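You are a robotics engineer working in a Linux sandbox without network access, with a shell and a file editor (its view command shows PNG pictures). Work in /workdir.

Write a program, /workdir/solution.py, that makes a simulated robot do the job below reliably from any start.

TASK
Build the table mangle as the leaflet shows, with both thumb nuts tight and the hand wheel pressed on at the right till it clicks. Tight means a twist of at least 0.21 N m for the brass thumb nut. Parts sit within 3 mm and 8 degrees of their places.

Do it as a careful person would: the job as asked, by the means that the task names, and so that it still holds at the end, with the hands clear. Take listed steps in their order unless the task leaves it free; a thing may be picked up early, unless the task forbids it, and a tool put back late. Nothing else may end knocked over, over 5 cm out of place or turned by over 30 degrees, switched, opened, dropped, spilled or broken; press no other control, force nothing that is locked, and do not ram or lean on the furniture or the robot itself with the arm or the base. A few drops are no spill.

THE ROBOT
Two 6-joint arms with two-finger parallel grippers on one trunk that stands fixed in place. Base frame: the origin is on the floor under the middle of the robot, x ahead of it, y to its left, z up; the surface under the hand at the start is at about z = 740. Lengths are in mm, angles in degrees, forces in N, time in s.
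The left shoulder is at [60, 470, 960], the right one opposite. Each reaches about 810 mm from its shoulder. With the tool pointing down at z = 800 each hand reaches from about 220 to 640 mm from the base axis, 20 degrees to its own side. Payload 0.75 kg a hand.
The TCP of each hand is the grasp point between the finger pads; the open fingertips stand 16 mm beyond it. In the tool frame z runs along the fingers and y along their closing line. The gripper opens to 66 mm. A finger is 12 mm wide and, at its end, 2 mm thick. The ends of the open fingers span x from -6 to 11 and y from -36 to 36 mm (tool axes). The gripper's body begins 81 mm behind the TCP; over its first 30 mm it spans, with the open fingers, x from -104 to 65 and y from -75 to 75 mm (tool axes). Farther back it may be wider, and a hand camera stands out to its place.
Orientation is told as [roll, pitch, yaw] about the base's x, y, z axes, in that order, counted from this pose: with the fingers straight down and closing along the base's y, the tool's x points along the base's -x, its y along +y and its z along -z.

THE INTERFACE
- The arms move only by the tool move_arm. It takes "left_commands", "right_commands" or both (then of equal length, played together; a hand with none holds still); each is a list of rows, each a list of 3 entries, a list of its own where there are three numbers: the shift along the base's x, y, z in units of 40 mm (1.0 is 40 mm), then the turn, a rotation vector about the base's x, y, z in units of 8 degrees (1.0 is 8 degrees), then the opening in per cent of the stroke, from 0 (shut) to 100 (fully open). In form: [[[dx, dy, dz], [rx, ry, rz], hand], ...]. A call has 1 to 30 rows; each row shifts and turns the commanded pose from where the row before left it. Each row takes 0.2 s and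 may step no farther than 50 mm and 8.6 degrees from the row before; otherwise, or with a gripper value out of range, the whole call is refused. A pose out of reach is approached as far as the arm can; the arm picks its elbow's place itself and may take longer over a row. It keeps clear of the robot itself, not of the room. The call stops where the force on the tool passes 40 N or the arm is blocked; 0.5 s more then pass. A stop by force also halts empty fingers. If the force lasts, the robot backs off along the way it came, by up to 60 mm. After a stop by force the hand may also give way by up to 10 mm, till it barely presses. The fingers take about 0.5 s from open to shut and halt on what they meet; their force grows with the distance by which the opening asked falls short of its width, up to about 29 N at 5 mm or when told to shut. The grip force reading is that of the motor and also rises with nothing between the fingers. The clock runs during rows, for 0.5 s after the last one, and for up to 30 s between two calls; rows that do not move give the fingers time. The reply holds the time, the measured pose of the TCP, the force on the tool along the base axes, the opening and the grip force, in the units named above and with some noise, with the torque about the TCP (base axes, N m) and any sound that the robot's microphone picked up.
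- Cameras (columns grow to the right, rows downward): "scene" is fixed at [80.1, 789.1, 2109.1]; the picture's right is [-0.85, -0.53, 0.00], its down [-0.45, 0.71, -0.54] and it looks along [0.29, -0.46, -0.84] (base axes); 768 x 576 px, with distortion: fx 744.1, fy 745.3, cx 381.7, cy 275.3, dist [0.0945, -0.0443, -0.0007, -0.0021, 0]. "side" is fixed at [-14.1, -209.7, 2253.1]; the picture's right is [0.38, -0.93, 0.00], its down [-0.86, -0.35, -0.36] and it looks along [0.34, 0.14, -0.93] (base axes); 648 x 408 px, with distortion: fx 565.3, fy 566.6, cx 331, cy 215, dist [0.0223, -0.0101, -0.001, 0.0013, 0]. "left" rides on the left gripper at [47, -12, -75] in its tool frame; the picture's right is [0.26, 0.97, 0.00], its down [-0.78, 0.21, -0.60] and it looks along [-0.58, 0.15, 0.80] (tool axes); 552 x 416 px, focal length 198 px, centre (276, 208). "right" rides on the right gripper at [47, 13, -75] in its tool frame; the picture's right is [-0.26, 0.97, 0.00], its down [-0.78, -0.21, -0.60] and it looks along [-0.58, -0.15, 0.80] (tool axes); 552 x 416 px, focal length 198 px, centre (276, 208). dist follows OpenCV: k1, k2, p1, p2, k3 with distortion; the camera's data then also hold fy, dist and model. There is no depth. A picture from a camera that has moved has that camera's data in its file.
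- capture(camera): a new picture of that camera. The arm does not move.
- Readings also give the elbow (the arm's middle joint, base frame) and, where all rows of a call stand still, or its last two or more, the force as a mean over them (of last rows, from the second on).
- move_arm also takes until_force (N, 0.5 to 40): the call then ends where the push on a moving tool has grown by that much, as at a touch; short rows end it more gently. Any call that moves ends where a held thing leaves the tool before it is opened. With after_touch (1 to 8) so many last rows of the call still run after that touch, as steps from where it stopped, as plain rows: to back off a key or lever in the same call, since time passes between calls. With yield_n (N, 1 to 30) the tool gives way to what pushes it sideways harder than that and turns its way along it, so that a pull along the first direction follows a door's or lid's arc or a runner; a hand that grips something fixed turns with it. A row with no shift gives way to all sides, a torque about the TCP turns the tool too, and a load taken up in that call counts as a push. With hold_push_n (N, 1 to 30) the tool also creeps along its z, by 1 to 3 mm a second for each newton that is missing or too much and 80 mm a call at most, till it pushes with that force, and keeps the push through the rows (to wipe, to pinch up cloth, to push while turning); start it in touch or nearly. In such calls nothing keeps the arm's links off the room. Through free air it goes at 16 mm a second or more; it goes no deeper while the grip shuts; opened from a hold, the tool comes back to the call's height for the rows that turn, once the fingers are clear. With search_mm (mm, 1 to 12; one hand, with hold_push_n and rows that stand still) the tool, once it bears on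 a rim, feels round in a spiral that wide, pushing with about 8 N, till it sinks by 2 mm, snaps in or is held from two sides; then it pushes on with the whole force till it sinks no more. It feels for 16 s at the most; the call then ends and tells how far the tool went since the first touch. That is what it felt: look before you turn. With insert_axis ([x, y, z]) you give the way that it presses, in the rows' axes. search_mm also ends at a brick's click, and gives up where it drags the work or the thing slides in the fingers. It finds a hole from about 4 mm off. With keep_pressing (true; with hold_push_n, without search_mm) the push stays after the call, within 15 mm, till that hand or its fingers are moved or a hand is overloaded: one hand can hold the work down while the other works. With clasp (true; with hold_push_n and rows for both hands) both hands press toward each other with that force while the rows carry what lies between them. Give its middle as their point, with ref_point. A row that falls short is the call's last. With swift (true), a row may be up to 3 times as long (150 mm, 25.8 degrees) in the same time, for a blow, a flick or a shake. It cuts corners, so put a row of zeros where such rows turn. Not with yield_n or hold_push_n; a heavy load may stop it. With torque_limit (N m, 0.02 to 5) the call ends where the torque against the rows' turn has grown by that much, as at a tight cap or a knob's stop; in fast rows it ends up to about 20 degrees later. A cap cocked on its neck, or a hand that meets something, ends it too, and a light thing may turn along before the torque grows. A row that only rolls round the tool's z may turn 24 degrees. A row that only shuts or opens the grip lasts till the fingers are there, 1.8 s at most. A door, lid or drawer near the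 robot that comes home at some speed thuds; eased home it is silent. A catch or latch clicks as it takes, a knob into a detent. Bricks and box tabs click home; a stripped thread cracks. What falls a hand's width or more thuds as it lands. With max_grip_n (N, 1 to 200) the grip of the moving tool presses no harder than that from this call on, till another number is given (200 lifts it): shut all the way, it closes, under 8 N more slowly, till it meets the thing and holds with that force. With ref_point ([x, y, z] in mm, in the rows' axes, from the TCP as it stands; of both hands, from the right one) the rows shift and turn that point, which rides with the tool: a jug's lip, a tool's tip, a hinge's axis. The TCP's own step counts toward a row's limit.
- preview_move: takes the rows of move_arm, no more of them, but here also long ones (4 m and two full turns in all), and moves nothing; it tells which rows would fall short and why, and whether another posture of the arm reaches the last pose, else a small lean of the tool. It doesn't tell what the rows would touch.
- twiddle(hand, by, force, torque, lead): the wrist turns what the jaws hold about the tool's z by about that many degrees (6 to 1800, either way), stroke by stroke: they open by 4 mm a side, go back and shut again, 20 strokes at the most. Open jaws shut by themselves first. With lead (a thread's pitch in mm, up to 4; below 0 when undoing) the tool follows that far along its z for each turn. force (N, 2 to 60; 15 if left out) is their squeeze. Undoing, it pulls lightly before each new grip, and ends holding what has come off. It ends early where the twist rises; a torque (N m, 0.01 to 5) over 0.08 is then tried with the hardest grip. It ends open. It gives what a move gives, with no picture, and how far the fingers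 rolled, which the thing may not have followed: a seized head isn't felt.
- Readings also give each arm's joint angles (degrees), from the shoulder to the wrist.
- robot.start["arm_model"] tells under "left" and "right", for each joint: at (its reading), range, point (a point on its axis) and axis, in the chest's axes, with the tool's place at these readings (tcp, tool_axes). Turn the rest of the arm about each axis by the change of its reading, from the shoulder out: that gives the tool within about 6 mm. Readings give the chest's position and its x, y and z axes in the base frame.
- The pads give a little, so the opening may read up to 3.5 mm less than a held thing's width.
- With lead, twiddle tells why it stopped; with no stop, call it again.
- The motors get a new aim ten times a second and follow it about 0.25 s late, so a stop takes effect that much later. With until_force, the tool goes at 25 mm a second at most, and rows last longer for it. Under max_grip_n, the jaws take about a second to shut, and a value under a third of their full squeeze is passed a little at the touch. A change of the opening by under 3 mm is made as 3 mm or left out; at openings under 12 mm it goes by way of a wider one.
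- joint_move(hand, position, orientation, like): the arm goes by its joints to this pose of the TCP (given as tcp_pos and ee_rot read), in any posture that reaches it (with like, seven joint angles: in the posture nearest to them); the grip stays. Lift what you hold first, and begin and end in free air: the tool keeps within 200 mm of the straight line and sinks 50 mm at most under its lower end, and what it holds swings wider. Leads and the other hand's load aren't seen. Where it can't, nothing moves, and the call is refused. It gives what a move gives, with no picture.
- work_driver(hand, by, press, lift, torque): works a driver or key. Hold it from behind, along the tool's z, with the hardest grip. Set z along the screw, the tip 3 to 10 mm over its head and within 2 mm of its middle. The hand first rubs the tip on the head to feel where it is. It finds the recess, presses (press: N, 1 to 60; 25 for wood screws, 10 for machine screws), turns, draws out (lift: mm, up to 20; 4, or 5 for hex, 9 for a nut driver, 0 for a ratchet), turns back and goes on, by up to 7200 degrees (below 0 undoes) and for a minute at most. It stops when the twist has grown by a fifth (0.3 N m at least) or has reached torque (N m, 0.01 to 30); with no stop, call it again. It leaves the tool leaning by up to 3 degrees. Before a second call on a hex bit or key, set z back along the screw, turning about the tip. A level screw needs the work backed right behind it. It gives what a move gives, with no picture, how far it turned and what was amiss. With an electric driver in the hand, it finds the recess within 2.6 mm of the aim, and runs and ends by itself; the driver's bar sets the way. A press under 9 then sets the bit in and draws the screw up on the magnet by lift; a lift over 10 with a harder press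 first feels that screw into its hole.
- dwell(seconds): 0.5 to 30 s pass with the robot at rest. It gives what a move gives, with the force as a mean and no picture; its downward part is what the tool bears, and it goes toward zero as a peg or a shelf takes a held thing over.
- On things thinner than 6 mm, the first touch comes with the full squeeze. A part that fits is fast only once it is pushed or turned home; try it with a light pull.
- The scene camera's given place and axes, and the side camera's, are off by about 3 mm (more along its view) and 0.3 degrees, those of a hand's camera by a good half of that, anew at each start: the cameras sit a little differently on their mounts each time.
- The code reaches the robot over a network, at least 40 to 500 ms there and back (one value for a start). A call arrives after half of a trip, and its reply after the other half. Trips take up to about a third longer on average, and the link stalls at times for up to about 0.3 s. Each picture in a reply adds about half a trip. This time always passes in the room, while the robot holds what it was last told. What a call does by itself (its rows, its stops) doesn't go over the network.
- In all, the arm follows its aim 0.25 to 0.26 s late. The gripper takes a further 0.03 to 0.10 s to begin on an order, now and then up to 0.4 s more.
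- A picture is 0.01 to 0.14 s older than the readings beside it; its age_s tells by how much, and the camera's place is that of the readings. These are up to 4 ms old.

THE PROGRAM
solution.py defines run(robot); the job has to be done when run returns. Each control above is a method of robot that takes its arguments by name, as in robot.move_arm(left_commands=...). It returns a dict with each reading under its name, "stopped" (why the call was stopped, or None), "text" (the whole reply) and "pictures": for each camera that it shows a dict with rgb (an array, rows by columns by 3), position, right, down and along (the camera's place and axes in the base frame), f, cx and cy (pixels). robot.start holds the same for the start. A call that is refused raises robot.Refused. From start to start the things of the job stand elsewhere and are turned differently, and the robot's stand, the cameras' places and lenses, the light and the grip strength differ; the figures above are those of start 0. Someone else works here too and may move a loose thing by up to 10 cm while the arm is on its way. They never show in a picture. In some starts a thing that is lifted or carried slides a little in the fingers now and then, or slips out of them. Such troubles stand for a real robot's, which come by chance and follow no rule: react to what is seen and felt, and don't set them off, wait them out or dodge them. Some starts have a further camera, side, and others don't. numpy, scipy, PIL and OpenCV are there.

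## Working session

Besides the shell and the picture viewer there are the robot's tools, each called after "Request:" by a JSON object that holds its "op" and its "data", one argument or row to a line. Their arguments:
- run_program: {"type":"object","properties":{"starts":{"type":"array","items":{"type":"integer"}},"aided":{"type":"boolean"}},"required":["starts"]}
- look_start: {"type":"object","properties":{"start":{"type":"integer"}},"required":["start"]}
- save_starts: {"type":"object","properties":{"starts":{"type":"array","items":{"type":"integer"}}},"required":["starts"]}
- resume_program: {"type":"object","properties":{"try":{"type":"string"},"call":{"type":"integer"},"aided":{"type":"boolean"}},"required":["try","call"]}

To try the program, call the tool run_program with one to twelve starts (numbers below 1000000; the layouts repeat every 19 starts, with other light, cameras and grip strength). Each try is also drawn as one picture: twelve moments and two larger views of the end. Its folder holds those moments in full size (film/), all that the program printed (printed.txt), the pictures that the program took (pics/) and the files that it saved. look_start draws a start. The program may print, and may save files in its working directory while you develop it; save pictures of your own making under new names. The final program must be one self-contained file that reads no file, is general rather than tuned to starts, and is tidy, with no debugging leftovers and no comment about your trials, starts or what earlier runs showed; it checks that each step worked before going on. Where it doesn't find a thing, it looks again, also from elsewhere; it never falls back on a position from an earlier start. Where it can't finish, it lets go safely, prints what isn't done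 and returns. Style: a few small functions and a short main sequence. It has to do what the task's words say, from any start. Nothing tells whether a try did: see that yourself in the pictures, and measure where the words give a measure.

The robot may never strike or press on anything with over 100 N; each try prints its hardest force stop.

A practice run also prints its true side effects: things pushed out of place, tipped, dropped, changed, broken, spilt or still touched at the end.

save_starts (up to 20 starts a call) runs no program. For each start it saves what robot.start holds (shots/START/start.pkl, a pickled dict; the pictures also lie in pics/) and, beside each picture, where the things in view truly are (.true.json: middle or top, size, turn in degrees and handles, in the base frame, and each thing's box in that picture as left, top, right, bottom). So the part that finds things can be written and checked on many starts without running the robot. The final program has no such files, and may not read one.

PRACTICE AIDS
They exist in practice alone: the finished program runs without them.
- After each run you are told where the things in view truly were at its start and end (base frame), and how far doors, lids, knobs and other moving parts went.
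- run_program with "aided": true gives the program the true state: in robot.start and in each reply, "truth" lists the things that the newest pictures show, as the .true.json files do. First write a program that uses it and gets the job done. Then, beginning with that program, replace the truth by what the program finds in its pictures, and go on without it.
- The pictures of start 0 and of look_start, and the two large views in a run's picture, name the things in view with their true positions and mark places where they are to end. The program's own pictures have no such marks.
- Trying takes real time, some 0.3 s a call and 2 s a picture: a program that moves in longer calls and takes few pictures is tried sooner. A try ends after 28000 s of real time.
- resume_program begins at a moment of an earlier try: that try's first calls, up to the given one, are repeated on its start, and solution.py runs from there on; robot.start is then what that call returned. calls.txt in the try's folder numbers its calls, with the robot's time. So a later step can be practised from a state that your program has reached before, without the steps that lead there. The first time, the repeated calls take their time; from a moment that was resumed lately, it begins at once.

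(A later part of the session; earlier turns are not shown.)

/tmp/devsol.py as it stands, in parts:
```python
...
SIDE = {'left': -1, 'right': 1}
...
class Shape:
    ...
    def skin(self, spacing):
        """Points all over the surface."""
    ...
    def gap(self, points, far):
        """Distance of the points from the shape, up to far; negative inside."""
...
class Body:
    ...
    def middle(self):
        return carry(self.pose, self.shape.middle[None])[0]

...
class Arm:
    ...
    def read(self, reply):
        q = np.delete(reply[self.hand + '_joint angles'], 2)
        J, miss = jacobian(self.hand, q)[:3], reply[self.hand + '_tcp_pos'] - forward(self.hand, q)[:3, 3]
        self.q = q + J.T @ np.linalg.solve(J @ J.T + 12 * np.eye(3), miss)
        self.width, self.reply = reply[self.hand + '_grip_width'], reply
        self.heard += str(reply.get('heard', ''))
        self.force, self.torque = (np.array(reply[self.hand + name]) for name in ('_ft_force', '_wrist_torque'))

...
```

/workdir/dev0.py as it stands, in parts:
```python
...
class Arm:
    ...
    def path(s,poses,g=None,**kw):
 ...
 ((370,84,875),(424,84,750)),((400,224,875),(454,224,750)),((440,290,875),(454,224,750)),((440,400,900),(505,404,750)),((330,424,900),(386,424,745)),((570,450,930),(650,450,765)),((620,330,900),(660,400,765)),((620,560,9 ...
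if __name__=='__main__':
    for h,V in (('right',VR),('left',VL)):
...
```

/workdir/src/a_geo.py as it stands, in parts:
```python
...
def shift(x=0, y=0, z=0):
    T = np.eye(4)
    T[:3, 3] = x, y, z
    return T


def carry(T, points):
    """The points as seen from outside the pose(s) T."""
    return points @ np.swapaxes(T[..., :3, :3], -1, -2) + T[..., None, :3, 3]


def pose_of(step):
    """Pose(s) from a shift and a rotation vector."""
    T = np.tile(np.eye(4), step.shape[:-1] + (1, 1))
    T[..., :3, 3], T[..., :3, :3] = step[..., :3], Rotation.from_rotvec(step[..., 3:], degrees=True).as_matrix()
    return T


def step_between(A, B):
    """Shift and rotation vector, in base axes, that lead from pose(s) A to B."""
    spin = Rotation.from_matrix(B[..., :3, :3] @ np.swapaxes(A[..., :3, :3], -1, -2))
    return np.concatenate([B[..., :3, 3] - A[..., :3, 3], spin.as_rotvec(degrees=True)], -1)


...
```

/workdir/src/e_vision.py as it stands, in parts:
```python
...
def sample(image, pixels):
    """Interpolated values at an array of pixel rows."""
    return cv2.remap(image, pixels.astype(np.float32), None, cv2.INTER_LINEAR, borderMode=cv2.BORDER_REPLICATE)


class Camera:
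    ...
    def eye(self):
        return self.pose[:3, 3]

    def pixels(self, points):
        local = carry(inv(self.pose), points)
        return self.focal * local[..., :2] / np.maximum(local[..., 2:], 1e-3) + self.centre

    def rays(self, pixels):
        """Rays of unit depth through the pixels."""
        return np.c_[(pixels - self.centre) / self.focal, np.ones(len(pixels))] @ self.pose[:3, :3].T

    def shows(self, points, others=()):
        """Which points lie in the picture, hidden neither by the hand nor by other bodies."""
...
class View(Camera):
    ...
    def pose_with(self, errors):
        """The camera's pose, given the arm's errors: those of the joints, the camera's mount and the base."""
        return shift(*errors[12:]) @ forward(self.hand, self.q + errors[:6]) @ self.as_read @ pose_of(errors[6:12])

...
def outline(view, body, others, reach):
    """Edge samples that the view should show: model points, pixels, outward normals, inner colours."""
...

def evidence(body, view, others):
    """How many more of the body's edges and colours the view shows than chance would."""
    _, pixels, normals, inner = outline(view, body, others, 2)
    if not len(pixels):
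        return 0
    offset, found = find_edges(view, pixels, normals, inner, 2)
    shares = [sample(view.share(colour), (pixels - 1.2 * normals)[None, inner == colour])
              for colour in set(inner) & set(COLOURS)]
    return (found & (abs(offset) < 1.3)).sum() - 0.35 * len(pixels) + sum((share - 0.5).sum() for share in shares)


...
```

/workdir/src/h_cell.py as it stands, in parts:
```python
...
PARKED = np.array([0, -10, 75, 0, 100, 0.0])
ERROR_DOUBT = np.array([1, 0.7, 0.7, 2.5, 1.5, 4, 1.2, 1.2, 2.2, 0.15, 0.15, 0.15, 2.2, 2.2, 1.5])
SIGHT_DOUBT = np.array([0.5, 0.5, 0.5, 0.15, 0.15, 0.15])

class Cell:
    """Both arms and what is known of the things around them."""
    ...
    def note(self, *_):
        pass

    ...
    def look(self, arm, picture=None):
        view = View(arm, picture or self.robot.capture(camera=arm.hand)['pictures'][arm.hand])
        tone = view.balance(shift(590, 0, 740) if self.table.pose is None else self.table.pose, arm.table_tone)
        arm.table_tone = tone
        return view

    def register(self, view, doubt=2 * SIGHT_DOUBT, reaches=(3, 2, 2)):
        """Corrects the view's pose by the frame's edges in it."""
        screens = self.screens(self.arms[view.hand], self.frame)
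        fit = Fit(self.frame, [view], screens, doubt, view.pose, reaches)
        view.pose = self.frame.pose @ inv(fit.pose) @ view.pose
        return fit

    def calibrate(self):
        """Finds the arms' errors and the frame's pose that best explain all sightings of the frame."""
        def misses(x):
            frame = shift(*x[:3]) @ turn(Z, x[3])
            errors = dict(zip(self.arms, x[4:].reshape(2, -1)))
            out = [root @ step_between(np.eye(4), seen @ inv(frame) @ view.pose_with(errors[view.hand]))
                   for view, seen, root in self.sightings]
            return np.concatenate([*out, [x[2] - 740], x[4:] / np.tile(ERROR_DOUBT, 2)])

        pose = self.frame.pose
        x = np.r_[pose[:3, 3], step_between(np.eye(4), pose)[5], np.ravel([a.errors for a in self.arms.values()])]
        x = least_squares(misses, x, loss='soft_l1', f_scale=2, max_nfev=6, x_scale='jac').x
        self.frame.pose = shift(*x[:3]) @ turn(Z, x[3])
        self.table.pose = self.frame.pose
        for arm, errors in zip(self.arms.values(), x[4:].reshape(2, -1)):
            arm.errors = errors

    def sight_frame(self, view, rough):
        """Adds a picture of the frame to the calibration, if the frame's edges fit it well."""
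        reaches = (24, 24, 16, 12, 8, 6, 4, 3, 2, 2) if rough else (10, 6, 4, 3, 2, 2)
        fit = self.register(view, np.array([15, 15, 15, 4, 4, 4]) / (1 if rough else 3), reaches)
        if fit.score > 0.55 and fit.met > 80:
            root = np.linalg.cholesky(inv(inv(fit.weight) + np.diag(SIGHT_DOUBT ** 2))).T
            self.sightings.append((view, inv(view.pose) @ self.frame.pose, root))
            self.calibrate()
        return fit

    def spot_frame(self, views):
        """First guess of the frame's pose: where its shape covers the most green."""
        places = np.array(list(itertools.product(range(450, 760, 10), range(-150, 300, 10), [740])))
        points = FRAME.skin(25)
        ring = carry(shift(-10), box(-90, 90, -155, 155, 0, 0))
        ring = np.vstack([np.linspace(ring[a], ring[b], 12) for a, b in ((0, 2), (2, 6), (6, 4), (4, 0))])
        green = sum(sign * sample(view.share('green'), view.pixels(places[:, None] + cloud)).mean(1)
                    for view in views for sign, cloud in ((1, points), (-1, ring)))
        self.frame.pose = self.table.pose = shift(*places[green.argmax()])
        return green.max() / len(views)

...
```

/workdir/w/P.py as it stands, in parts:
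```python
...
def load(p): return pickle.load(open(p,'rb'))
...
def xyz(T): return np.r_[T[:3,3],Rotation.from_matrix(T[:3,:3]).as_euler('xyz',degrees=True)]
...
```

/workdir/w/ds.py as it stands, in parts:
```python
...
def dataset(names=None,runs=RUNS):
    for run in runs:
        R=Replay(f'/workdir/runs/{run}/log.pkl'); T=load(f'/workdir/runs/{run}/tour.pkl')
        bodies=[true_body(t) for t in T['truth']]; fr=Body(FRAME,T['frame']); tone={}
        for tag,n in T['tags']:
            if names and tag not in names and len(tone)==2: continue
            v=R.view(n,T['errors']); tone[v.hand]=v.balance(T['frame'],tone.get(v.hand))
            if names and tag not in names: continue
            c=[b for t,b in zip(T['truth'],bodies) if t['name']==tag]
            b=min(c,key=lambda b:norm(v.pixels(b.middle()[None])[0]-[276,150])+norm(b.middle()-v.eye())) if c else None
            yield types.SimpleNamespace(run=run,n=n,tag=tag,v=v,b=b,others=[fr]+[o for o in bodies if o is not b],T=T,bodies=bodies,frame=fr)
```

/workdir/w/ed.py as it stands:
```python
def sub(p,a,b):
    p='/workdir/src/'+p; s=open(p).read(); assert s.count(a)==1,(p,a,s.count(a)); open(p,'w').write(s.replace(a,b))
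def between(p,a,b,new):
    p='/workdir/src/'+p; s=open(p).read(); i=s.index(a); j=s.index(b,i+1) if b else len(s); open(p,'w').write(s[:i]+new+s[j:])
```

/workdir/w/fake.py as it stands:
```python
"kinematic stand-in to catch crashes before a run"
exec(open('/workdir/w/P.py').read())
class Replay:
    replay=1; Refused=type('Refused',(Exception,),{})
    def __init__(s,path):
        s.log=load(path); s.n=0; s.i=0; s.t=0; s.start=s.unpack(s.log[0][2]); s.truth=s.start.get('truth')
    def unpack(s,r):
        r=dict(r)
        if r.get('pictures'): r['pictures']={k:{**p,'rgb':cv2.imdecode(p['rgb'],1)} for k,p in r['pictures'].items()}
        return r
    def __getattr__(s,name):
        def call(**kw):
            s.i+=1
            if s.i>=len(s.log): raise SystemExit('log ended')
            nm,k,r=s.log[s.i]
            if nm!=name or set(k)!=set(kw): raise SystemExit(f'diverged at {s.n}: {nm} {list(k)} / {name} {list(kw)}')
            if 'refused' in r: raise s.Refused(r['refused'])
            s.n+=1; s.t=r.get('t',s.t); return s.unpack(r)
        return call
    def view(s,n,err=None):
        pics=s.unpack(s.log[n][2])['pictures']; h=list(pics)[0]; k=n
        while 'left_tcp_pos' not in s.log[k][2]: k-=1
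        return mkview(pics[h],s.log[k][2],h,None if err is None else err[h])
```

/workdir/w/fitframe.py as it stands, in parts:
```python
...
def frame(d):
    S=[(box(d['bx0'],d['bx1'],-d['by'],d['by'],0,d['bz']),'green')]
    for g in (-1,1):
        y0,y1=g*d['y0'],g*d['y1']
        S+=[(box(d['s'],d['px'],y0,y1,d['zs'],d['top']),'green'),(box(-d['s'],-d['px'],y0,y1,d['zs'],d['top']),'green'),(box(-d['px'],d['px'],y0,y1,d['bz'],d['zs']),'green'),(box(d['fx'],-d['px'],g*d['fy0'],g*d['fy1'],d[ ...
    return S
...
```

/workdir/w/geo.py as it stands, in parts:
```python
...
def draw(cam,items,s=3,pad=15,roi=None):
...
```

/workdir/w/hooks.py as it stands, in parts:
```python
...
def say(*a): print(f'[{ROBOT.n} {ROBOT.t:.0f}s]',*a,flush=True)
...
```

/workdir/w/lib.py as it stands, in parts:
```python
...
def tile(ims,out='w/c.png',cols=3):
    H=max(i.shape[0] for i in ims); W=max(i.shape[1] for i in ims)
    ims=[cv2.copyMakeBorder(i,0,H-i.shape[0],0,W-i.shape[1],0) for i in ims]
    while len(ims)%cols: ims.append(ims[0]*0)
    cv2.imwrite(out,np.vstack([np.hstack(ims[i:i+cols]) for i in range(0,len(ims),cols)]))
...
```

```bash
cd /workdir && cat w/rp.py; ls runs/*/log.pkl | tr '\n' ' '; for r in runs/04[24]_*; do grep -m1 "\] frame \[" $r/printed.txt | cut -c1-80; done; grep "\] frame \[" runs/044_start44/printed.txt
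```

```text
"replay a run with its own solution.py; usage: rp.py run [patchfile]"
import sys,os,pickle,cv2,types
run_dir='/workdir/runs/'+sys.argv[1]; os.makedirs('/tmp/rp',exist_ok=True); os.chdir('/tmp/rp')
exec(compile(open(run_dir+'/solution.py').read(),'solution.py','exec'))
_f=open('/workdir/w/fake.py').read(); load=lambda p:pickle.load(open(p,'rb')); exec(_f[_f.index('class Replay'):])
if len(sys.argv)>2: exec(open('/workdir/'+sys.argv[2]).read())
run(Replay(run_dir+'/log.pkl'))
runs/008_start2/log.pkl runs/009_start2/log.pkl runs/010_start2/log.pkl runs/013_start2/log.pkl runs/014_start20/log.pkl runs/014_start24/log.pkl runs/014_start26/log.pkl runs/015_start20/log.pkl runs/016_start20/log.pkl runs/017_start20/log.pkl runs/018_start20/log.pkl runs/019_start20/log.pkl runs/020_start20/log.pkl runs/021_start20/log.pkl runs/022_start20/log.pkl runs/023_start20/log.pkl runs/024_start20/log.pkl runs/025_start20/log.pkl runs/026_start20/log.pkl runs/027_start20/log.pkl runs/028_start20/log.pkl runs/029_start20/log.pkl runs/030_start20/log.pkl runs/031_start20/log.pkl runs/032_start20/log.pkl runs/033_start20/log.pkl runs/034_start20/log.pkl runs/035_start20/log.pkl runs/036_start20/log.pkl runs/037_start20/log.pkl runs/038_start20/log.pkl runs/039_start20/log.pkl runs/040_start20/log.pkl runs/041_start20/log.pkl runs/042_start22/log.pkl runs/042_start28/log.pkl runs/042_start32/log.pkl runs/044_start44/log.pkl runs/044_start45/log.pkl [68 87s] frame [587.3 104.  739.8   0.    0.    0.5] 17 [array([-0.3,  0.1, -0.1
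[69 89s] frame [583.8 100.6 740.3   0.    0.   -0.3] 17 [array([ 0.4,  0. ,  0.1
[72 94s] frame [586.9  99.  740.1   0.    0.   -0. ] 17 [array([-0.8, -0.2,  0.2
[69 91s] frame [595.   98.4 740.5   0.    0.   -0.4] 17 [array([-0.1, -0. , -0.2
[67 89s] frame [593.9  98.  740.    0.    0.   -0.1] 17 [array([ 0.1, -0.1,  0.2
[70 115s] frame [588.9  89.6 740.3   0.    0.   -1. ] 17 [array([-0.4, -0.1, -0.
[74 102s] frame [600.1  92.  740.4   0.    0.   -0.7] 9 [array([-0.1,  0.7,  0.2
[69 108s] frame [590.4 102.  740.5   0.    0.    0.3] 17 [array([-0.1,  0.1, -0.
[74 102s] frame [600.1  92.  740.4   0.    0.   -0.7] 9 [array([-0.1,  0.7,  0.2,  3.8, -2.7,  2.3,  0.2, -0.1,  1.1,  0. , -0. , -0. , -0.1,  0.1, -0.6]), array([-0.5,  0. , -0.1, -0.7, -0.7,  2.5,  1.1,  0.3,  0.2, -0.2,  0.1,  0.1,  0.1, -0.1, -0.3])]
```

```bash
cd /workdir && sed -n '/class Replay/,$p' w/fake.py; cat > w/patch1.py <<'EOF'
_sf=Cell.sight_frame; VS=[]
def sf(self,view,rough):
    a=draw(view,[self.frame],[],size=330,pad=60,text='before')
    f=_sf(self,view,rough); say('sight',view.hand,rough,round(f.score,2),f.met,f.step,xyz(self.frame.pose),self.arms[view.hand].errors[:6],view.q)
    VS.extend([a,draw(view,[self.frame],[],size=330,pad=60,text=f'{f.score:.2f}')])
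    if len(VS)>=20: tile(VS,'/tmp/t.jpg',5); os._exit(0)
    return f
Cell.sight_frame=sf
EOF
python w/rp.py 044_start44 w/patch1.py | sed -e 's/  */ /g'
```

```text
class Replay:
    replay=1; Refused=type('Refused',(Exception,),{})
        s.log=load(path); s.n=0; s.i=0; s.t=0; s.start=s.unpack(s.log[0][2]); s.truth=s.start.get('truth')
    def unpack(s,r):
        r=dict(r)
        if r.get('pictures'): r['pictures']={k:{**p,'rgb':cv2.imdecode(p['rgb'],1)} for k,p in r['pictures'].items()}
        return r
    def __getattr__(s,name):
        def call(**kw):
            s.i+=1
            if s.i>=len(s.log): raise SystemExit('log ended')
            nm,k,r=s.log[s.i]
            if nm!=name or set(k)!=set(kw): raise SystemExit(f'diverged at {s.n}: {nm} {list(k)} / {name} {list(kw)}')
            if 'refused' in r: raise s.Refused(r['refused'])
            s.n+=1; s.t=r.get('t',s.t); return s.unpack(r)
        return call
    def view(s,n,err=None):
        pics=s.unpack(s.log[n][2])['pictures']; h=list(pics)[0]; k=n
        while 'left_tcp_pos' not in s.log[k][2]: k-=1
        return mkview(pics[h],s.log[k][2],h,None if err is None else err[h])
[4 9s] sight left True 0.53 625 [ 4.4 -19.2 -3.6 -4.4 -1.5 5.2] [610. 120. 740. 0. 0. 0.] [0. 0. 0. 0. 0. 0.] [36.4 18.9 66.3 6.7 73.8 89. ]
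[6 11s] sight left True 0.6 720 [ 6.9 -21.8 -14.4 -3.7 -0.9 3.9] [620.1 119.9 740.1 0. 0. -2.1] [-0. 0.1 0.1 0. -0. 0.5] [46.8 30.9 45.1 9.2 81.3 83.7]
[9 14s] sight left True 0.34 379 [-7.4 2.9 6.4 -1.8 -4.8 0.7] [620.1 119.9 740.1 0. 0. -2.1] [-0. 0.1 0.1 0. -0. 0.5] [ 38.3 8.9 106.7 -33.5 37. -31.7]
[12 18s] sight left True 0.29 322 [-7.3 -9. 1.3 1.8 -0.9 -2.1] [620.1 119.9 740.1 0. 0. -2.1] [-0. 0.1 0.1 0. -0. 0.5] [ 6.9 20.5 106.1 74. 47.3 -40.1]
[15 23s] sight left True 0.29 291 [ 2.3 5.9 4.3 -1.9 1.5 -3.1] [620.1 119.9 740.1 0. 0. -2.1] [-0. 0.1 0.1 0. -0. 0.5] [ -0.9 40.1 67.4 59.3 69.6 150.6]
[20 28s] sight left True 0.25 288 [-3.2 -8.4 9.8 2.4 0.4 0.1] [620.1 119.9 740.1 0. 0. -2.1] [-0. 0.1 0.1 0. -0. 0.5] [ 20.8 12.1 118.3 106.2 15.6 116.2]
[24 35s] sight left True 0.33 309 [-2.2 -4. -5.3 -2.9 -1.6 -0.3] [620.1 119.9 740.1 0. 0. -2.1] [-0. 0.1 0.1 0. -0. 0.5] [ 40.1 39.7 45. -15. 77.5 -149.3]
[28 39s] sight left True 0.29 302 [-0.7 -5.4 -3.5 2.5 -1.4 -0.5] [620.1 119.9 740.1 0. 0. -2.1] [-0. 0.1 0.1 0. -0. 0.5] [ 5.3 57.3 25.3 35.1 102.6 -68.4]
[34 47s] sight left True 0.2 199 [10.4 0.3 3.1 -1. -0.9 1.8] [620.1 119.9 740.1 0. 0. -2.1] [-0. 0.1 0.1 0. -0. 0.5] [ 51.8 11. 118.6 -86.3 27.4 159.4]
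[38 54s] sight left True 0.24 257 [ -4.5 1.4 -11.3 3.5 -0.4 2.3] [620.1 119.9 740.1 0. 0. -2.1] [-0. 0.1 0.1 0. -0. 0.5] [ 61.9 18.2 114.8 -98.2 42.7 -137.4]
```

View /tmp/t.jpg

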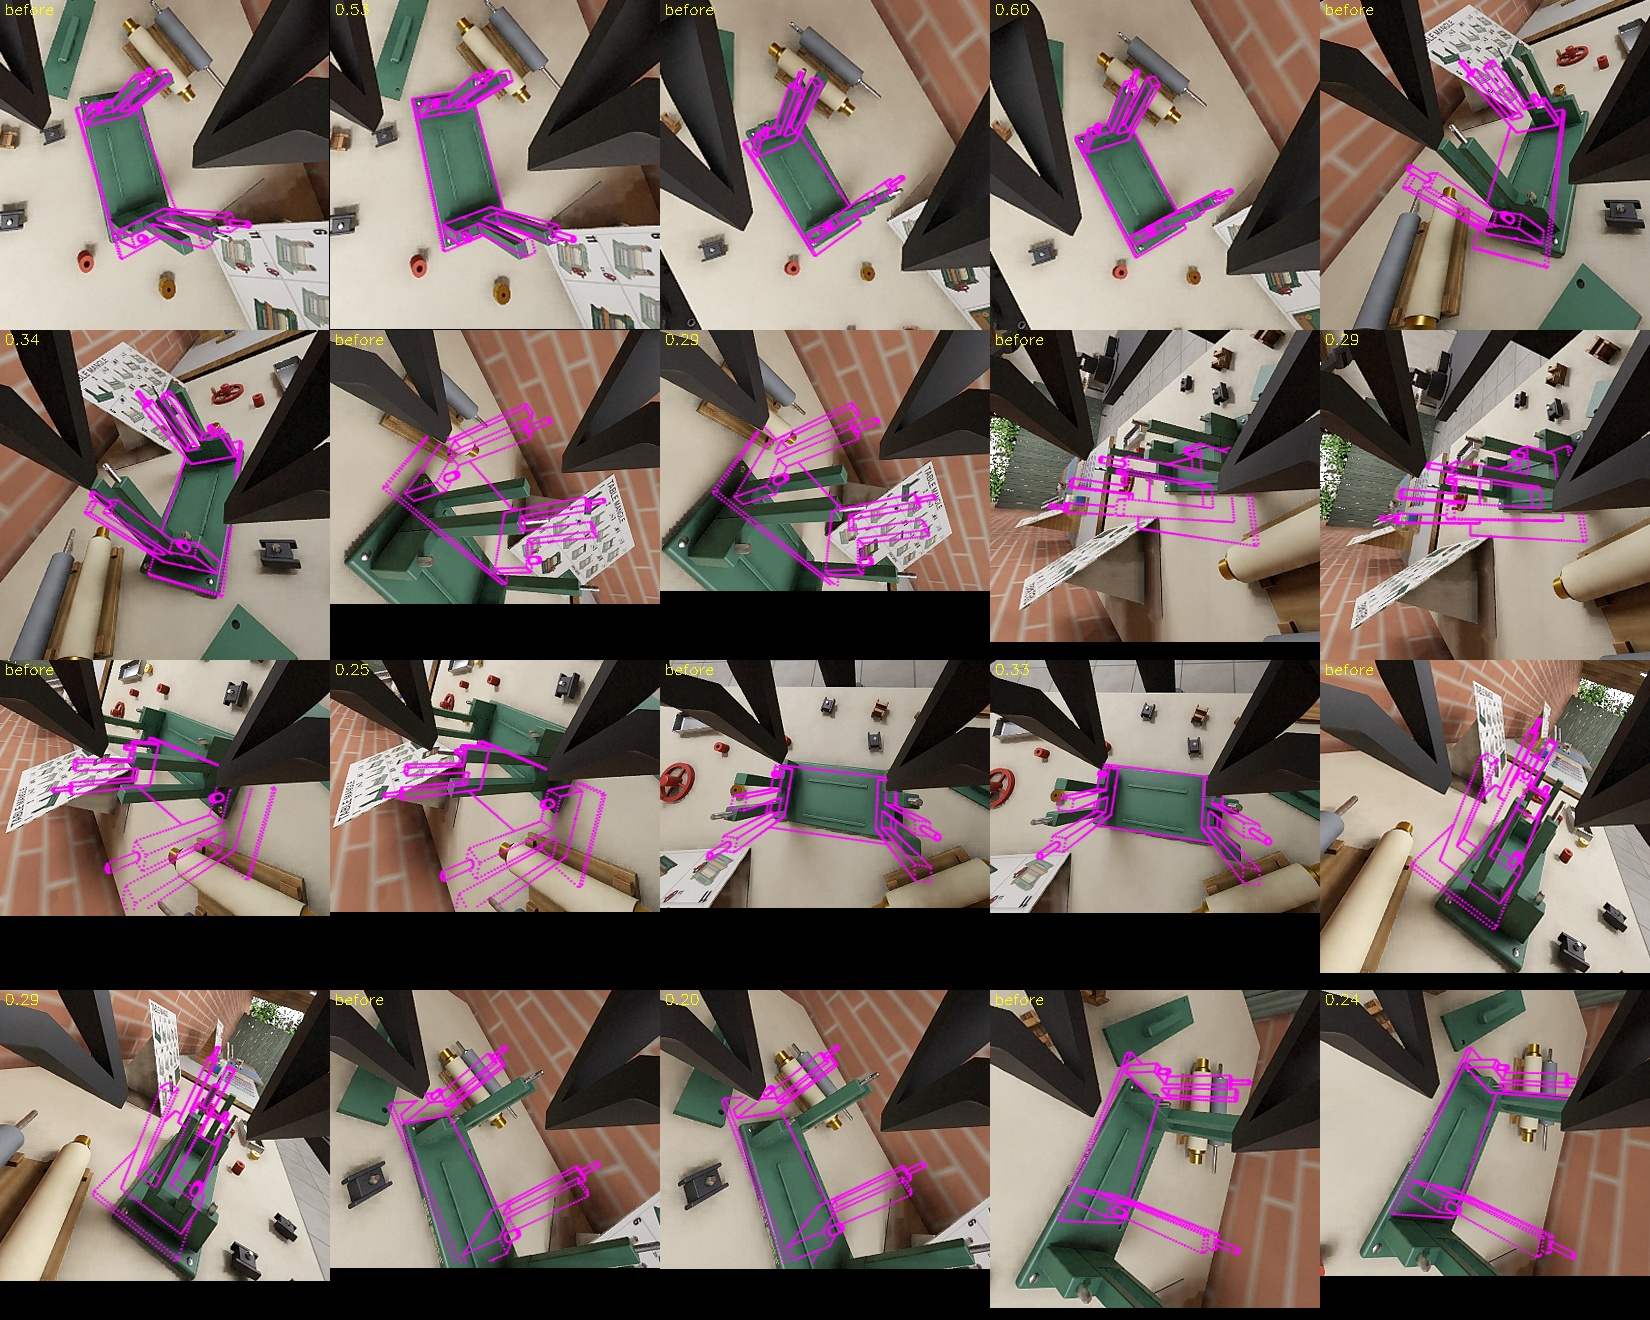

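```bash
cd /workdir && sed -n '/^def mkview/,/^def old/p' w/P.py; cat > /tmp/e.py <<'EOF'
exec(open('/workdir/w/ed.py').read())
sub('e_vision.py',"def evidence(body, view, others):",'''def cover(body, view, doubt):
    """The pose, up to far off the body's own, at which it covers its colour best; doubt is along the view's axes."""
    random, share, inside = np.random.default_rng(0), view.share(body.shape.colours[0]), body.shape.skin(14)
    inside = random.permutation(inside[body.shape.gap(inside, 1) < 0.5])[:250]
    grid = np.mgrid[:share.shape[0]:4, :share.shape[1]:4][::-1].transpose(1, 2, 0)
    open_sight = view.shows(view.eye() + 300 * view.rays(grid.reshape(-1, 2))).reshape(grid.shape[:2])
    open_sight = cv2.resize(np.float32(open_sight), share.shape[::-1])
    gain = open_sight * (share - 0.6)
    steps = np.zeros((1, 6))
    for scale, blur in ((1, 5), (0.3, 3), (0.15, 2), (0.08, 1), (0.04, 1)):
        steps = np.vstack([steps, steps[random.integers(len(steps), size=4000)] + random.normal(size=(4000, 6)) * doubt * scale])
        poses = view.pose @ pose_of(steps) @ inv(view.pose) @ body.pose
        nearness = (norm(body.middle() - view.eye()) / norm(carry(poses, body.shape.middle[None])[:, 0] - view.eye(), axis=1)) ** 2
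        merit = sample(cv2.GaussianBlur(gain, (0, 0), blur), view.pixels(carry(poses, inside))).mean(1) * nearness
        order = np.argsort(0.002 * ((steps / doubt) ** 2).sum(1) - merit)[:30]
        steps = steps[order]
    return poses[order[0]]


def evidence(body, view, others):''')
between('h_cell.py',"    def sight_frame","    def spot_frame",'''    def sight_frame(self, view, rough):
        """Adds a picture of the frame to the calibration, if the frame's edges fit it well."""
        doubt = np.array([15, 15, 15, 4, 4, 4]) / (1 if rough else 3)
        if rough:
            view.pose = self.frame.pose @ inv(cover(self.frame, view, 1.3 * doubt)) @ view.pose
            self.register(view, doubt, (12, 8, 6, 4))
        fit = self.register(view, doubt, (10, 6, 4, 3, 2, 2))
        if fit.score > 0.55 and fit.met > 80:
            root = np.linalg.cholesky(inv(inv(fit.weight) + np.diag(SIGHT_DOUBT ** 2))).T
            self.sightings.append((view, inv(view.pose) @ self.frame.pose, root))
            self.calibrate()
        return fit

''')
EOF
python /tmp/e.py; cat > w/caltest.py <<'EOF'
exec(open('/workdir/w/P.py').read()); _f=open('/workdir/w/fake.py').read(); exec(_f[_f.index('class Replay'):])
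np.set_printoptions(precision=1)
make_parts=lambda:[]
RUNS=['044_start44','044_start45','042_start22','042_start28','042_start32']
def shots(run):
    p=f'/workdir/w/cal_{run}.pkl'
    if not os.path.exists(p):
        R=Replay(f'/workdir/runs/{run}/log.pkl'); out=[]; last=R.start
        for nm,k,r in R.log[1:]:
            if nm=='capture': out.append((k['camera'],{a:b for a,b in last.items() if a!='pictures'},r['pictures'][k['camera']]))
            elif 'refused' not in r: last=r
            if len(out)>=22: break
        pickle.dump(({**R.start,'pictures':{h:{**R.start['pictures'][h],'rgb':None} for h in SIDE}},out),open(p,'wb'))
    return load(p)
def trial(run,seed,amp):
    start,S=shots(run); c=Cell(types.SimpleNamespace(start=start)); rg=np.random.default_rng(seed); off={h:rg.normal(size=6)*ERROR_DOUBT[:6]*amp for h in SIDE}
    c.table.pose=shift(590,0,740); txt=''; t=time.time()
    for i,(h,r,pic) in enumerate(S[:17]):
        a=c.arms[h]; a.read(r); v=c.look(a,{**pic,'rgb':cv2.imdecode(pic['rgb'],1)}); v.q=v.q+off[h]; v.pose=v.pose_with(a.errors)
        if not c.sightings: c.spot_frame([v])
        known=sum(x.hand==h for x,_,_ in c.sightings); f=c.sight_frame(v,known<3); txt+=f'{100*f.score:3.0f}'
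    print(run[-2:],seed,txt,xyz(c.frame.pose)[[0,1,5]],(c.arms['left'].errors[:6]+off['left']),round(time.time()-t),flush=True); return c
if __name__=='__main__':
    for run in RUNS:
        for seed in map(int,sys.argv[1:]): trial(run,seed,1.0*(seed>0))
EOF
(python w/caltest.py 0 1 > /tmp/o1.txt 2>&1; touch /tmp/d1) & sleep 45; python w/caltest.py 2 3 >/tmp/o2.txt 2>&1; wait; sort /tmp/o1.txt /tmp/o2.txt
```

```text
def mkview(pic,r,h,err=None):
    arm=Arm(types.SimpleNamespace(start={**r,'pictures':{h:pic}}),h)
    if err is not None: arm.errors=err
    return View(arm,pic)
def old(k,run='005'):
22 0  69 76 61 74 74 77 79 81 78 75 72 70 76 70 73 80 70 [587.3 103.9   0.5] [-0.2  0.  -0.  -0.3  1.7 -2.5] 13
22 1  70 77 75 75 74 78 79 81 78 51 71 70 76 72 72 78 70 [587.3 103.5   0.4] [-0.2  0.1 -0.1 -0.3  1.8 -2.4] 12
22 2  71 76 48 74 73 81 78 81 79 75 71 69 78 71 71 79 70 [587.5 103.5   0.5] [-0.2  0.1 -0.1 -0.3  1.8 -2.4] 14
22 3  71 76 74 28 36 79 78 80 78 39 70 70 71 53 52 77 38 [572.4  82.2  -1.8] [ 2.   0.1 -0.1 -0.2  1.8 -2.4] 9
28 0  62 66 38 59 61 60 68 66 72 67 66 70 65 71 65 63 67 [586.7  98.9  -0. ] [-0.8 -0.2  0.2  2.7  0.6 -0.8] 13
28 1  62 65 67 28 60 60 67 66 72 67 65 69 64 69 64 61 67 [587.1  99.   -0.1] [-0.8 -0.1  0.1  2.7  0.7 -0.9] 12
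28 2  62 64 45 57 17 24 39 22 31 67 64 70 66 69 65 62 66 [587.9  99.3   0. ] [-0.9 -0.2  0.2  2.7  0.6 -0.9] 8
28 3  62 66 68 28 36 43 40 56 72 49 65 47 32 62 43 59 32 [564.8  66.6  -3.4] [ 2.6 -0.5  0.6  2.7  0.5 -0.9] 10
32 0  76 69 77 79 75 77 76 79 78 45 57 62 60 58 62 59 64 [594.1  98.1  -0.1] [ 0.1 -0.2  0.2  0.2 -1.7  0.1] 12
32 1  76 79 46 74 74 77 77 80 78 44 49 47 59 43 30 34 62 [592.   95.5  -0.4] [ 0.3 -0.1  0.1  0.3 -1.7  0.1] 10
32 2  75 77 48 76 69 77 77 79 78 45 58 59 60 56 62 59 64 [593.8  97.8  -0.1] [ 0.2 -0.1  0.1  0.2 -1.7  0.2] 11
32 3  75 73 79 78 74 77 76 80 79 22 19 45 61 43 22 20 38 [580.5  80.1  -2.1] [ 2.  -0.2  0.3  0.2 -1.7  0.1] 10
44 0  79 73 72 29 23 24 27 30 25 11 69 73 76 72 73 68 72 [592.7  96.2  -0. ] [-2.5 -0.3  0.1  7.8 -1.1  1.1] 8
44 1  78 73 71 79 77 79 80 80 72 81 53 71 64 29 75 23 37 [572.9  68.7  -2.7] [ 0.3 -0.4  0.2  7.9 -1.3  1.2] 9
44 2  77 62 63 24 25 25 31 29 20 12 69 69 74 68 74 68 74 [594.5  96.9  -0.1] [-2.4 -0.  -0.4  7.2 -0.8  1.5] 9
44 3  78 73 40 28 36 32 59 28 17 14 65 72 73 60 72 69 73 [589.3  99.7   0.2] [-2.3 -1.4  1.2  7.4 -0.9  1.7] 12
45 0  76 79 56 75 77 77 81 81 81 71 71 76 76 74 74 77 79 [590.5 100.6   0.2] [-0.1  0.3 -0.5 -0.2  0.8  5.6] 11
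45 1  77 81 56 76 77 75 82 81 81 69 71 75 75 74 74 77 79 [590.6 100.1   0.2] [-0.   0.3 -0.5 -0.2  0.8  5.6] 12
45 2  77 78 55 75 77 78 82 81 81 76 72 76 76 74 74 76 79 [590.4 101.9   0.3] [-0.1  0.1 -0.4 -0.2  0.8  5.7] 14
45 3  75 80 52 77 75 79 82 80 82 66 71 77 18 65 33 52 79 [577.   82.2  -1.7] [ 1.9  0.1 -0.3 -0.2  0.8  5.7] 9
```

```bash
cd /workdir && cat > /tmp/e.py <<'EOF'
exec(open('/workdir/w/ed.py').read())
between('e_vision.py',"def cover(","def evidence(","")
between('h_cell.py',"    def sight_frame","    def spot_frame",'''    def sight_frame(self, view):
        """Adds a picture of the frame to the calibration, if two fits from different guesses agree."""
        guess, fits = view.pose, []
        for k in range(24):
            nudge = self.random.normal(size=6) * GUESS_DOUBT * min(k / 3, 1)
            view.pose = (fits[-1][2] if k % 3 == 1 else guess) @ pose_of(nudge / (3 if k % 3 == 1 else 1))
            self.register(view, GUESS_DOUBT, (24, 24, 16, 12))
            fit = self.register(view, GUESS_DOUBT, (12, 8, 6, 4, 3, 2, 2))
            fits = sorted([*fits, (fit.score, k, view.pose, fit)])
            if k and fits[-2][0] > 0.52 and norm(step_between(fits[-1][2], fits[-2][2]) / SIGHT_DOUBT) < 2:
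                _, _, view.pose, fit = fits[-1]
                root = np.linalg.cholesky(inv(inv(fit.weight) + np.diag(SIGHT_DOUBT ** 2))).T
                self.sightings.append((view, inv(view.pose) @ self.frame.pose, root))
                self.calibrate()
                break
        self.note('sight', view.hand, round(fits[-1][0], 2), len(fits), len(self.sightings))

''')
sub('h_cell.py',"SIGHT_DOUBT = np.array([0.5, 0.5, 0.5, 0.15, 0.15, 0.15])","SIGHT_DOUBT, GUESS_DOUBT = np.repeat([0.5, 0.15], 3), np.repeat([18, 4], 3)")
sub('h_cell.py',"np.array([1, 0.7, 0.7, 2.5, 1.5, 4,","np.array([1.3, 0.7, 0.7, 3.5, 1.8, 4,")
EOF
python /tmp/e.py; sed -i "s/known=sum(x.hand==h for x,_,_ in c.sightings); f=c.sight_frame(v,known<3); txt+=f'{100\*f.score:3.0f}'/N=[]; c.note=lambda *a:N.extend(a); c.sight_frame(v); txt+=f'{100*N[2]:3.0f}'+(f'({N[3]})' if N[3]>2 else '')/" w/caltest.py
(python w/caltest.py 0 1 > /tmp/o1.txt 2>&1) & python w/caltest.py 2 3 >/tmp/o2.txt 2>&1; wait; sort /tmp/o1.txt /tmp/o2.txt
```

```text
22 0  70 77 75 75 75 80(5) 78 80 79 74 71 69 77 72 73 78 71 [587.4 104.2   0.5] [-0.3  0.1 -0.1 -0.2  1.8 -2.5] 15
22 1  72(7) 77(5) 74 74 75 80 78 78 78 74 71 70 77 72 74 79 70 [587.5 104.    0.5] [-0.3  0.1 -0.1 -0.3  1.8 -2.5] 16
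22 2  72(4) 76(14) 73 74 74 80(14) 78 79 78 75 71 70 77 71 73 78 70 [587.5 104.    0.5] [-0.3  0.1 -0.1 -0.2  1.8 -2.5] 24
22 3  70 76 75 74 75 79(5) 78 78 79 29(24) 72(11) 70(5) 77(8) 70(11) 73(14) 78 27(24) [568.   76.7  -2.5] [ 2.7  0.  -0.1 -0.2  1.8 -2.5] 34
28 0  64(6) 66 68 60 63 49(24) 66(12) 65 71 67 67 69 67 69 64 63 67 [586.7  99.3   0. ] [-0.8 -0.2  0.3  2.7  0.6 -0.8] 29
28 1  63(15) 65 67 59 62 51(24) 67(14) 65 72 68 66 69 65 69 65 62 68 [586.6  99.1  -0. ] [-0.8 -0.2  0.2  2.7  0.6 -0.8] 27
28 2  64(8) 64(5) 25(24) 61(20) 63(5) 51(24) 67(6) 66 72 67 66 70 66 69 65 62 66 [586.4  99.3   0. ] [-0.8 -0.2  0.2  2.7  0.6 -0.8] 29
28 3  65(24) 65 67(5) 59 63 51(24) 66(13) 66 72 67(8) 65(3) 69(5) 35(24) 70(17) 58(24) 62(8) 66(5) [565.   67.6  -2.9] [ 2.5 -0.4  0.4  2.7  0.5 -0.6] 52
32 0  76 78 79 77 75 78 77 80 78 62 62 60 62 61(5) 61 60 64 [593.9  98.   -0.1] [ 0.1 -0.1  0.2  0.2 -1.7  0.1] 19
32 1  77(4) 78 78 78 73 77 78 81 79 61 63 61 61 55 63 60 63 [593.9  97.7  -0.1] [ 0.1 -0.1  0.2  0.2 -1.7  0.2] 12
32 2  77(24) 78(5) 79(20) 72(24) 75(8) 76(11) 78 81 79 62(11) 63 61(20) 61 57 60(5) 58(14) 63 [599.2 124.    0.3] [-1.1 -0.1  0.2  0.2 -1.8 -0.3] 52
32 3  76 78 78 77(5) 74 77 78 80 79 63(8) 63(17) 61(5) 63(11) 58(24) 61 60 64 [582.7  79.6  -2. ] [ 1.9 -0.2  0.3  0.2 -1.7  0.2] 30
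44 0  79(24) 75(5) 79(5) 83(5) 77 80 82 81 72 83 69(5) 72 74 73(3) 74 67 72 [576.4  72.3  -2. ] [-0.1 -0.5  0.3  7.8 -1.3  1.3] 24
44 1  79(8) 75(5) 36(24) 30(24) 76(24) 78(24) 80(5) 81(14) 72 82 71 71 75 72 73 69 73 [592.5  95.5  -0. ] [-2.5 -0.3  0.2  7.9 -1.4  1.1] 39
44 2  78(20) 75(8) 38(24) 27(24) 40(24) 29(24) 80(8) 80 72 82 71 71 74 73 73 69 75 [592.4  95.7  -0. ] [-2.5 -0.4  0.3  7.9 -1.4  1.1] 44
44 3  78(8) 75(5) 38(24) 31(24) 38(24) 27(24) 81(5) 81(8) 71(4) 82(5) 70(14) 72(4) 75 74(14) 74 68 72 [592.3  95.8  -0. ] [-2.5 -0.5  0.4  7.9 -1.4  1.1] 43
45 0  77 80 79 76 76 77 83 82 81 75 71 76 77 74 74 77 79 [590.5 102.1   0.3] [-0.2  0.1 -0.4 -0.2  0.8  5.7] 13
45 1  77 80 78 76 76 78 83 82 80 75 71 76 77 75 74 77 80 [590.6 101.8   0.2] [-0.1  0.2 -0.4 -0.2  0.8  5.7] 12
45 2  78(24) 82(24) 78(5) 75(5) 75 78 83 82 81 75 72 75 76 74 74 77 79 [590.7 101.7   0.3] [-0.1  0.2 -0.4 -0.2  0.8  5.7] 29
45 3  77(3) 80 79 75 76 78 83 81 82 75(8) 71(5) 75(8) 77(8) 75 73 77 79 [572.3  76.3  -2.3] [ 2.6  0.1 -0.3 -0.2  0.8  5.7] 17
```

```bash
cd /workdir && cat > /tmp/e.py <<'EOF'
exec(open('/workdir/w/ed.py').read())
sub('e_vision.py',"def evidence(body, view, others):",'''def cover(body, view, doubt, random):
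    """The camera's pose, up to far off the view's, at which the body's outline encloses its colour best."""
    colour, steps = body.shape.colours[0], np.zeros((1, 6))
    points, _, normals, inner = outline(view, body, [], 3)
    chosen = random.permutation(np.flatnonzero(inner == colour))[:200]
    if len(chosen) < 20:
        return view.pose
    points, normals = carry(inv(view.pose) @ body.pose, points[chosen]), normals[chosen]
    for scale, blur, keep in ((1, 5, 100), (0.3, 3.5, 40), (0.15, 2.5, 15), (0.07, 1.5, 1)):
        steps = steps[random.integers(len(steps), size=3000)] + random.normal(size=(3000, 6)) * doubt * scale
        share, pixels = cv2.GaussianBlur(view.share(colour), (0, 0), blur), view.pixels(carry(view.pose @ pose_of(steps), points))
        merit = (sample(share, pixels - blur * normals) - sample(share, pixels + blur * normals)).mean(1)
        steps = steps[np.argsort(0.002 * ((steps / doubt) ** 2).sum(1) - merit)[:keep]]
    return view.pose @ inv(pose_of(steps[0]))


def evidence(body, view, others):''')
sub('h_cell.py',"""        for k in range(24):
            nudge = self.random.normal(size=6) * GUESS_DOUBT * min(k / 3, 1)
            view.pose = (fits[-1][2] if k % 3 == 1 else guess) @ pose_of(nudge / (3 if k % 3 == 1 else 1))
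            self.register(view, GUESS_DOUBT, (24, 24, 16, 12))
            fit = self.register(view, GUESS_DOUBT, (12, 8, 6, 4, 3, 2, 2))
""","""        for k in range(10):
            view.pose = fits[-1][2] if k % 2 else guess
            view.pose = cover(self.frame, view, GUESS_DOUBT * (1 + k / 8), self.random)
            fit = self.register(view, GUESS_DOUBT, (8, 6, 4, 3, 3, 2, 2))
""")
sub('h_cell.py',"""        x = least_squares(misses, x, loss='soft_l1', f_scale=2, max_nfev=6, x_scale='jac').x
""","""        for loss in ('linear', 'soft_l1'):
            x = least_squares(misses, x, loss=loss, f_scale=2, max_nfev=5, x_scale='jac').x
""")
EOF
python /tmp/e.py; (python w/caltest.py 0 1 > /tmp/o1.txt 2>&1) & python w/caltest.py 2 3 >/tmp/o2.txt 2>&1; wait; sort /tmp/o1.txt /tmp/o2.txt
```

```text
22 0  71 76 75 74 76 81 79 81 79 75 71 70 78 71 73 79 71 [587.4 104.2   0.5] [-0.3  0.1 -0.1 -0.3  1.8 -2.5] 21
22 1  71 76 75 74 75 77 79 82 79 75 71 70 78 71 73 79 71 [587.4 103.9   0.5] [-0.3  0.1 -0.1 -0.3  1.8 -2.5] 20
22 2  71(5) 77 76 74 76 81 78 81 79 75 71 70 78 71 72 79 70 [587.4 104.1   0.5] [-0.3  0.1 -0.1 -0.3  1.8 -2.4] 20
22 3  70 76 75 74 75 81(3) 79 83 78 75(4) 71 70 78 72 74 79 71 [587.5 103.6   0.4] [-0.2  0.1 -0.1 -0.3  1.8 -2.5] 24
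28 0  62 65 68 61 63 58(9) 68 65 72 67 67 68 66 71 66 63 64 [586.8  99.3  -0. ] [-0.8 -0.3  0.2  2.7  0.6 -0.9] 21
28 1  63(10) 64 69 61 63 58 67 65 72 66 66 67 68 69 64 62 65 [587.   99.2  -0. ] [-0.8 -0.2  0.2  2.7  0.6 -0.9] 25
28 2  61(4) 65 69 60 62 58(9) 67(3) 65 71 65 66 69 68 70 65 63 65 [586.8  99.1  -0. ] [-0.8 -0.3  0.2  2.7  0.6 -0.9] 24
28 3  61 66 69(3) 59 61 57(10) 67 65 71 67 67 70 67 69 65 63 64 [586.5  98.9  -0. ] [-0.7 -0.3  0.4  2.7  0.6 -0.8] 27
32 0  77 78 79 78 75 76 76 79 79 59 62 61 62 60 63 60 64 [593.9  97.9  -0.1] [ 0.1 -0.1  0.2  0.2 -1.7  0.1] 21
32 1  76 79 79 77 75 77 77 80 79 62 63 60 62 62(10) 63 60 63 [594.   97.8  -0.1] [ 0.1 -0.1  0.2  0.2 -1.7  0.2] 25
32 2  77 78 79 78 76 77 77 81 79 61 63 61 62 59 62 61 65 [593.9  97.9  -0.1] [ 0.1 -0.2  0.2  0.2 -1.7  0.2] 22
32 3  76 78 78 77 76 77 77 82 79 61 63(5) 61 61 60(10) 62 59 65 [593.9  97.5  -0.2] [ 0.1 -0.2  0.3  0.2 -1.7  0.1] 26
44 0  78 74 78 82 79 78 83 80 71 82 71 72 76 74 73 68 74 [591.8  96.1   0.1] [-2.4 -0.5  0.3  7.9 -1.3  1.2] 28
44 1  78(4) 73 78 83 79 78 82 80 71 83 70 71 75 73 73 68 73 [591.9  95.9   0. ] [-2.4 -0.5  0.3  7.9 -1.3  1.2] 22
44 2  78(8) 73 78 81 78 78 81 81 70 82 70 72 75 74 73 69 73 [591.9  96.2   0.1] [-2.4 -0.5  0.3  7.9 -1.3  1.2] 27
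44 3  79(3) 74 78 82 79 78 82 80 72 83 71(3) 72 76 73 74 69 73 [591.8  95.8   0. ] [-2.4 -0.6  0.4  7.9 -1.3  1.2] 24
45 0  77 81 77 76 76 79 83 80 82 76 71 76 77 74 75 76 80 [590.4 102.1   0.3] [-0.2  0.1 -0.4 -0.2  0.8  5.7] 22
45 1  78 80 77(3) 75 76 78 83 81 81 76 71 75 77 74 74 77 80 [590.5 101.8   0.3] [-0.1  0.2 -0.4 -0.2  0.8  5.7] 26
45 2  77 81 76 76 77 79 82 81 81 76 71 75 77 75 74 77 80 [590.5 102.    0.3] [-0.2  0.1 -0.4 -0.2  0.8  5.7] 22
45 3  78 80 79 76 76 79 83 81 81 76(3) 71 75 77 75 75 77 80 [590.4 101.5   0.2] [-0.1  0.1 -0.3 -0.2  0.8  5.7] 24
```

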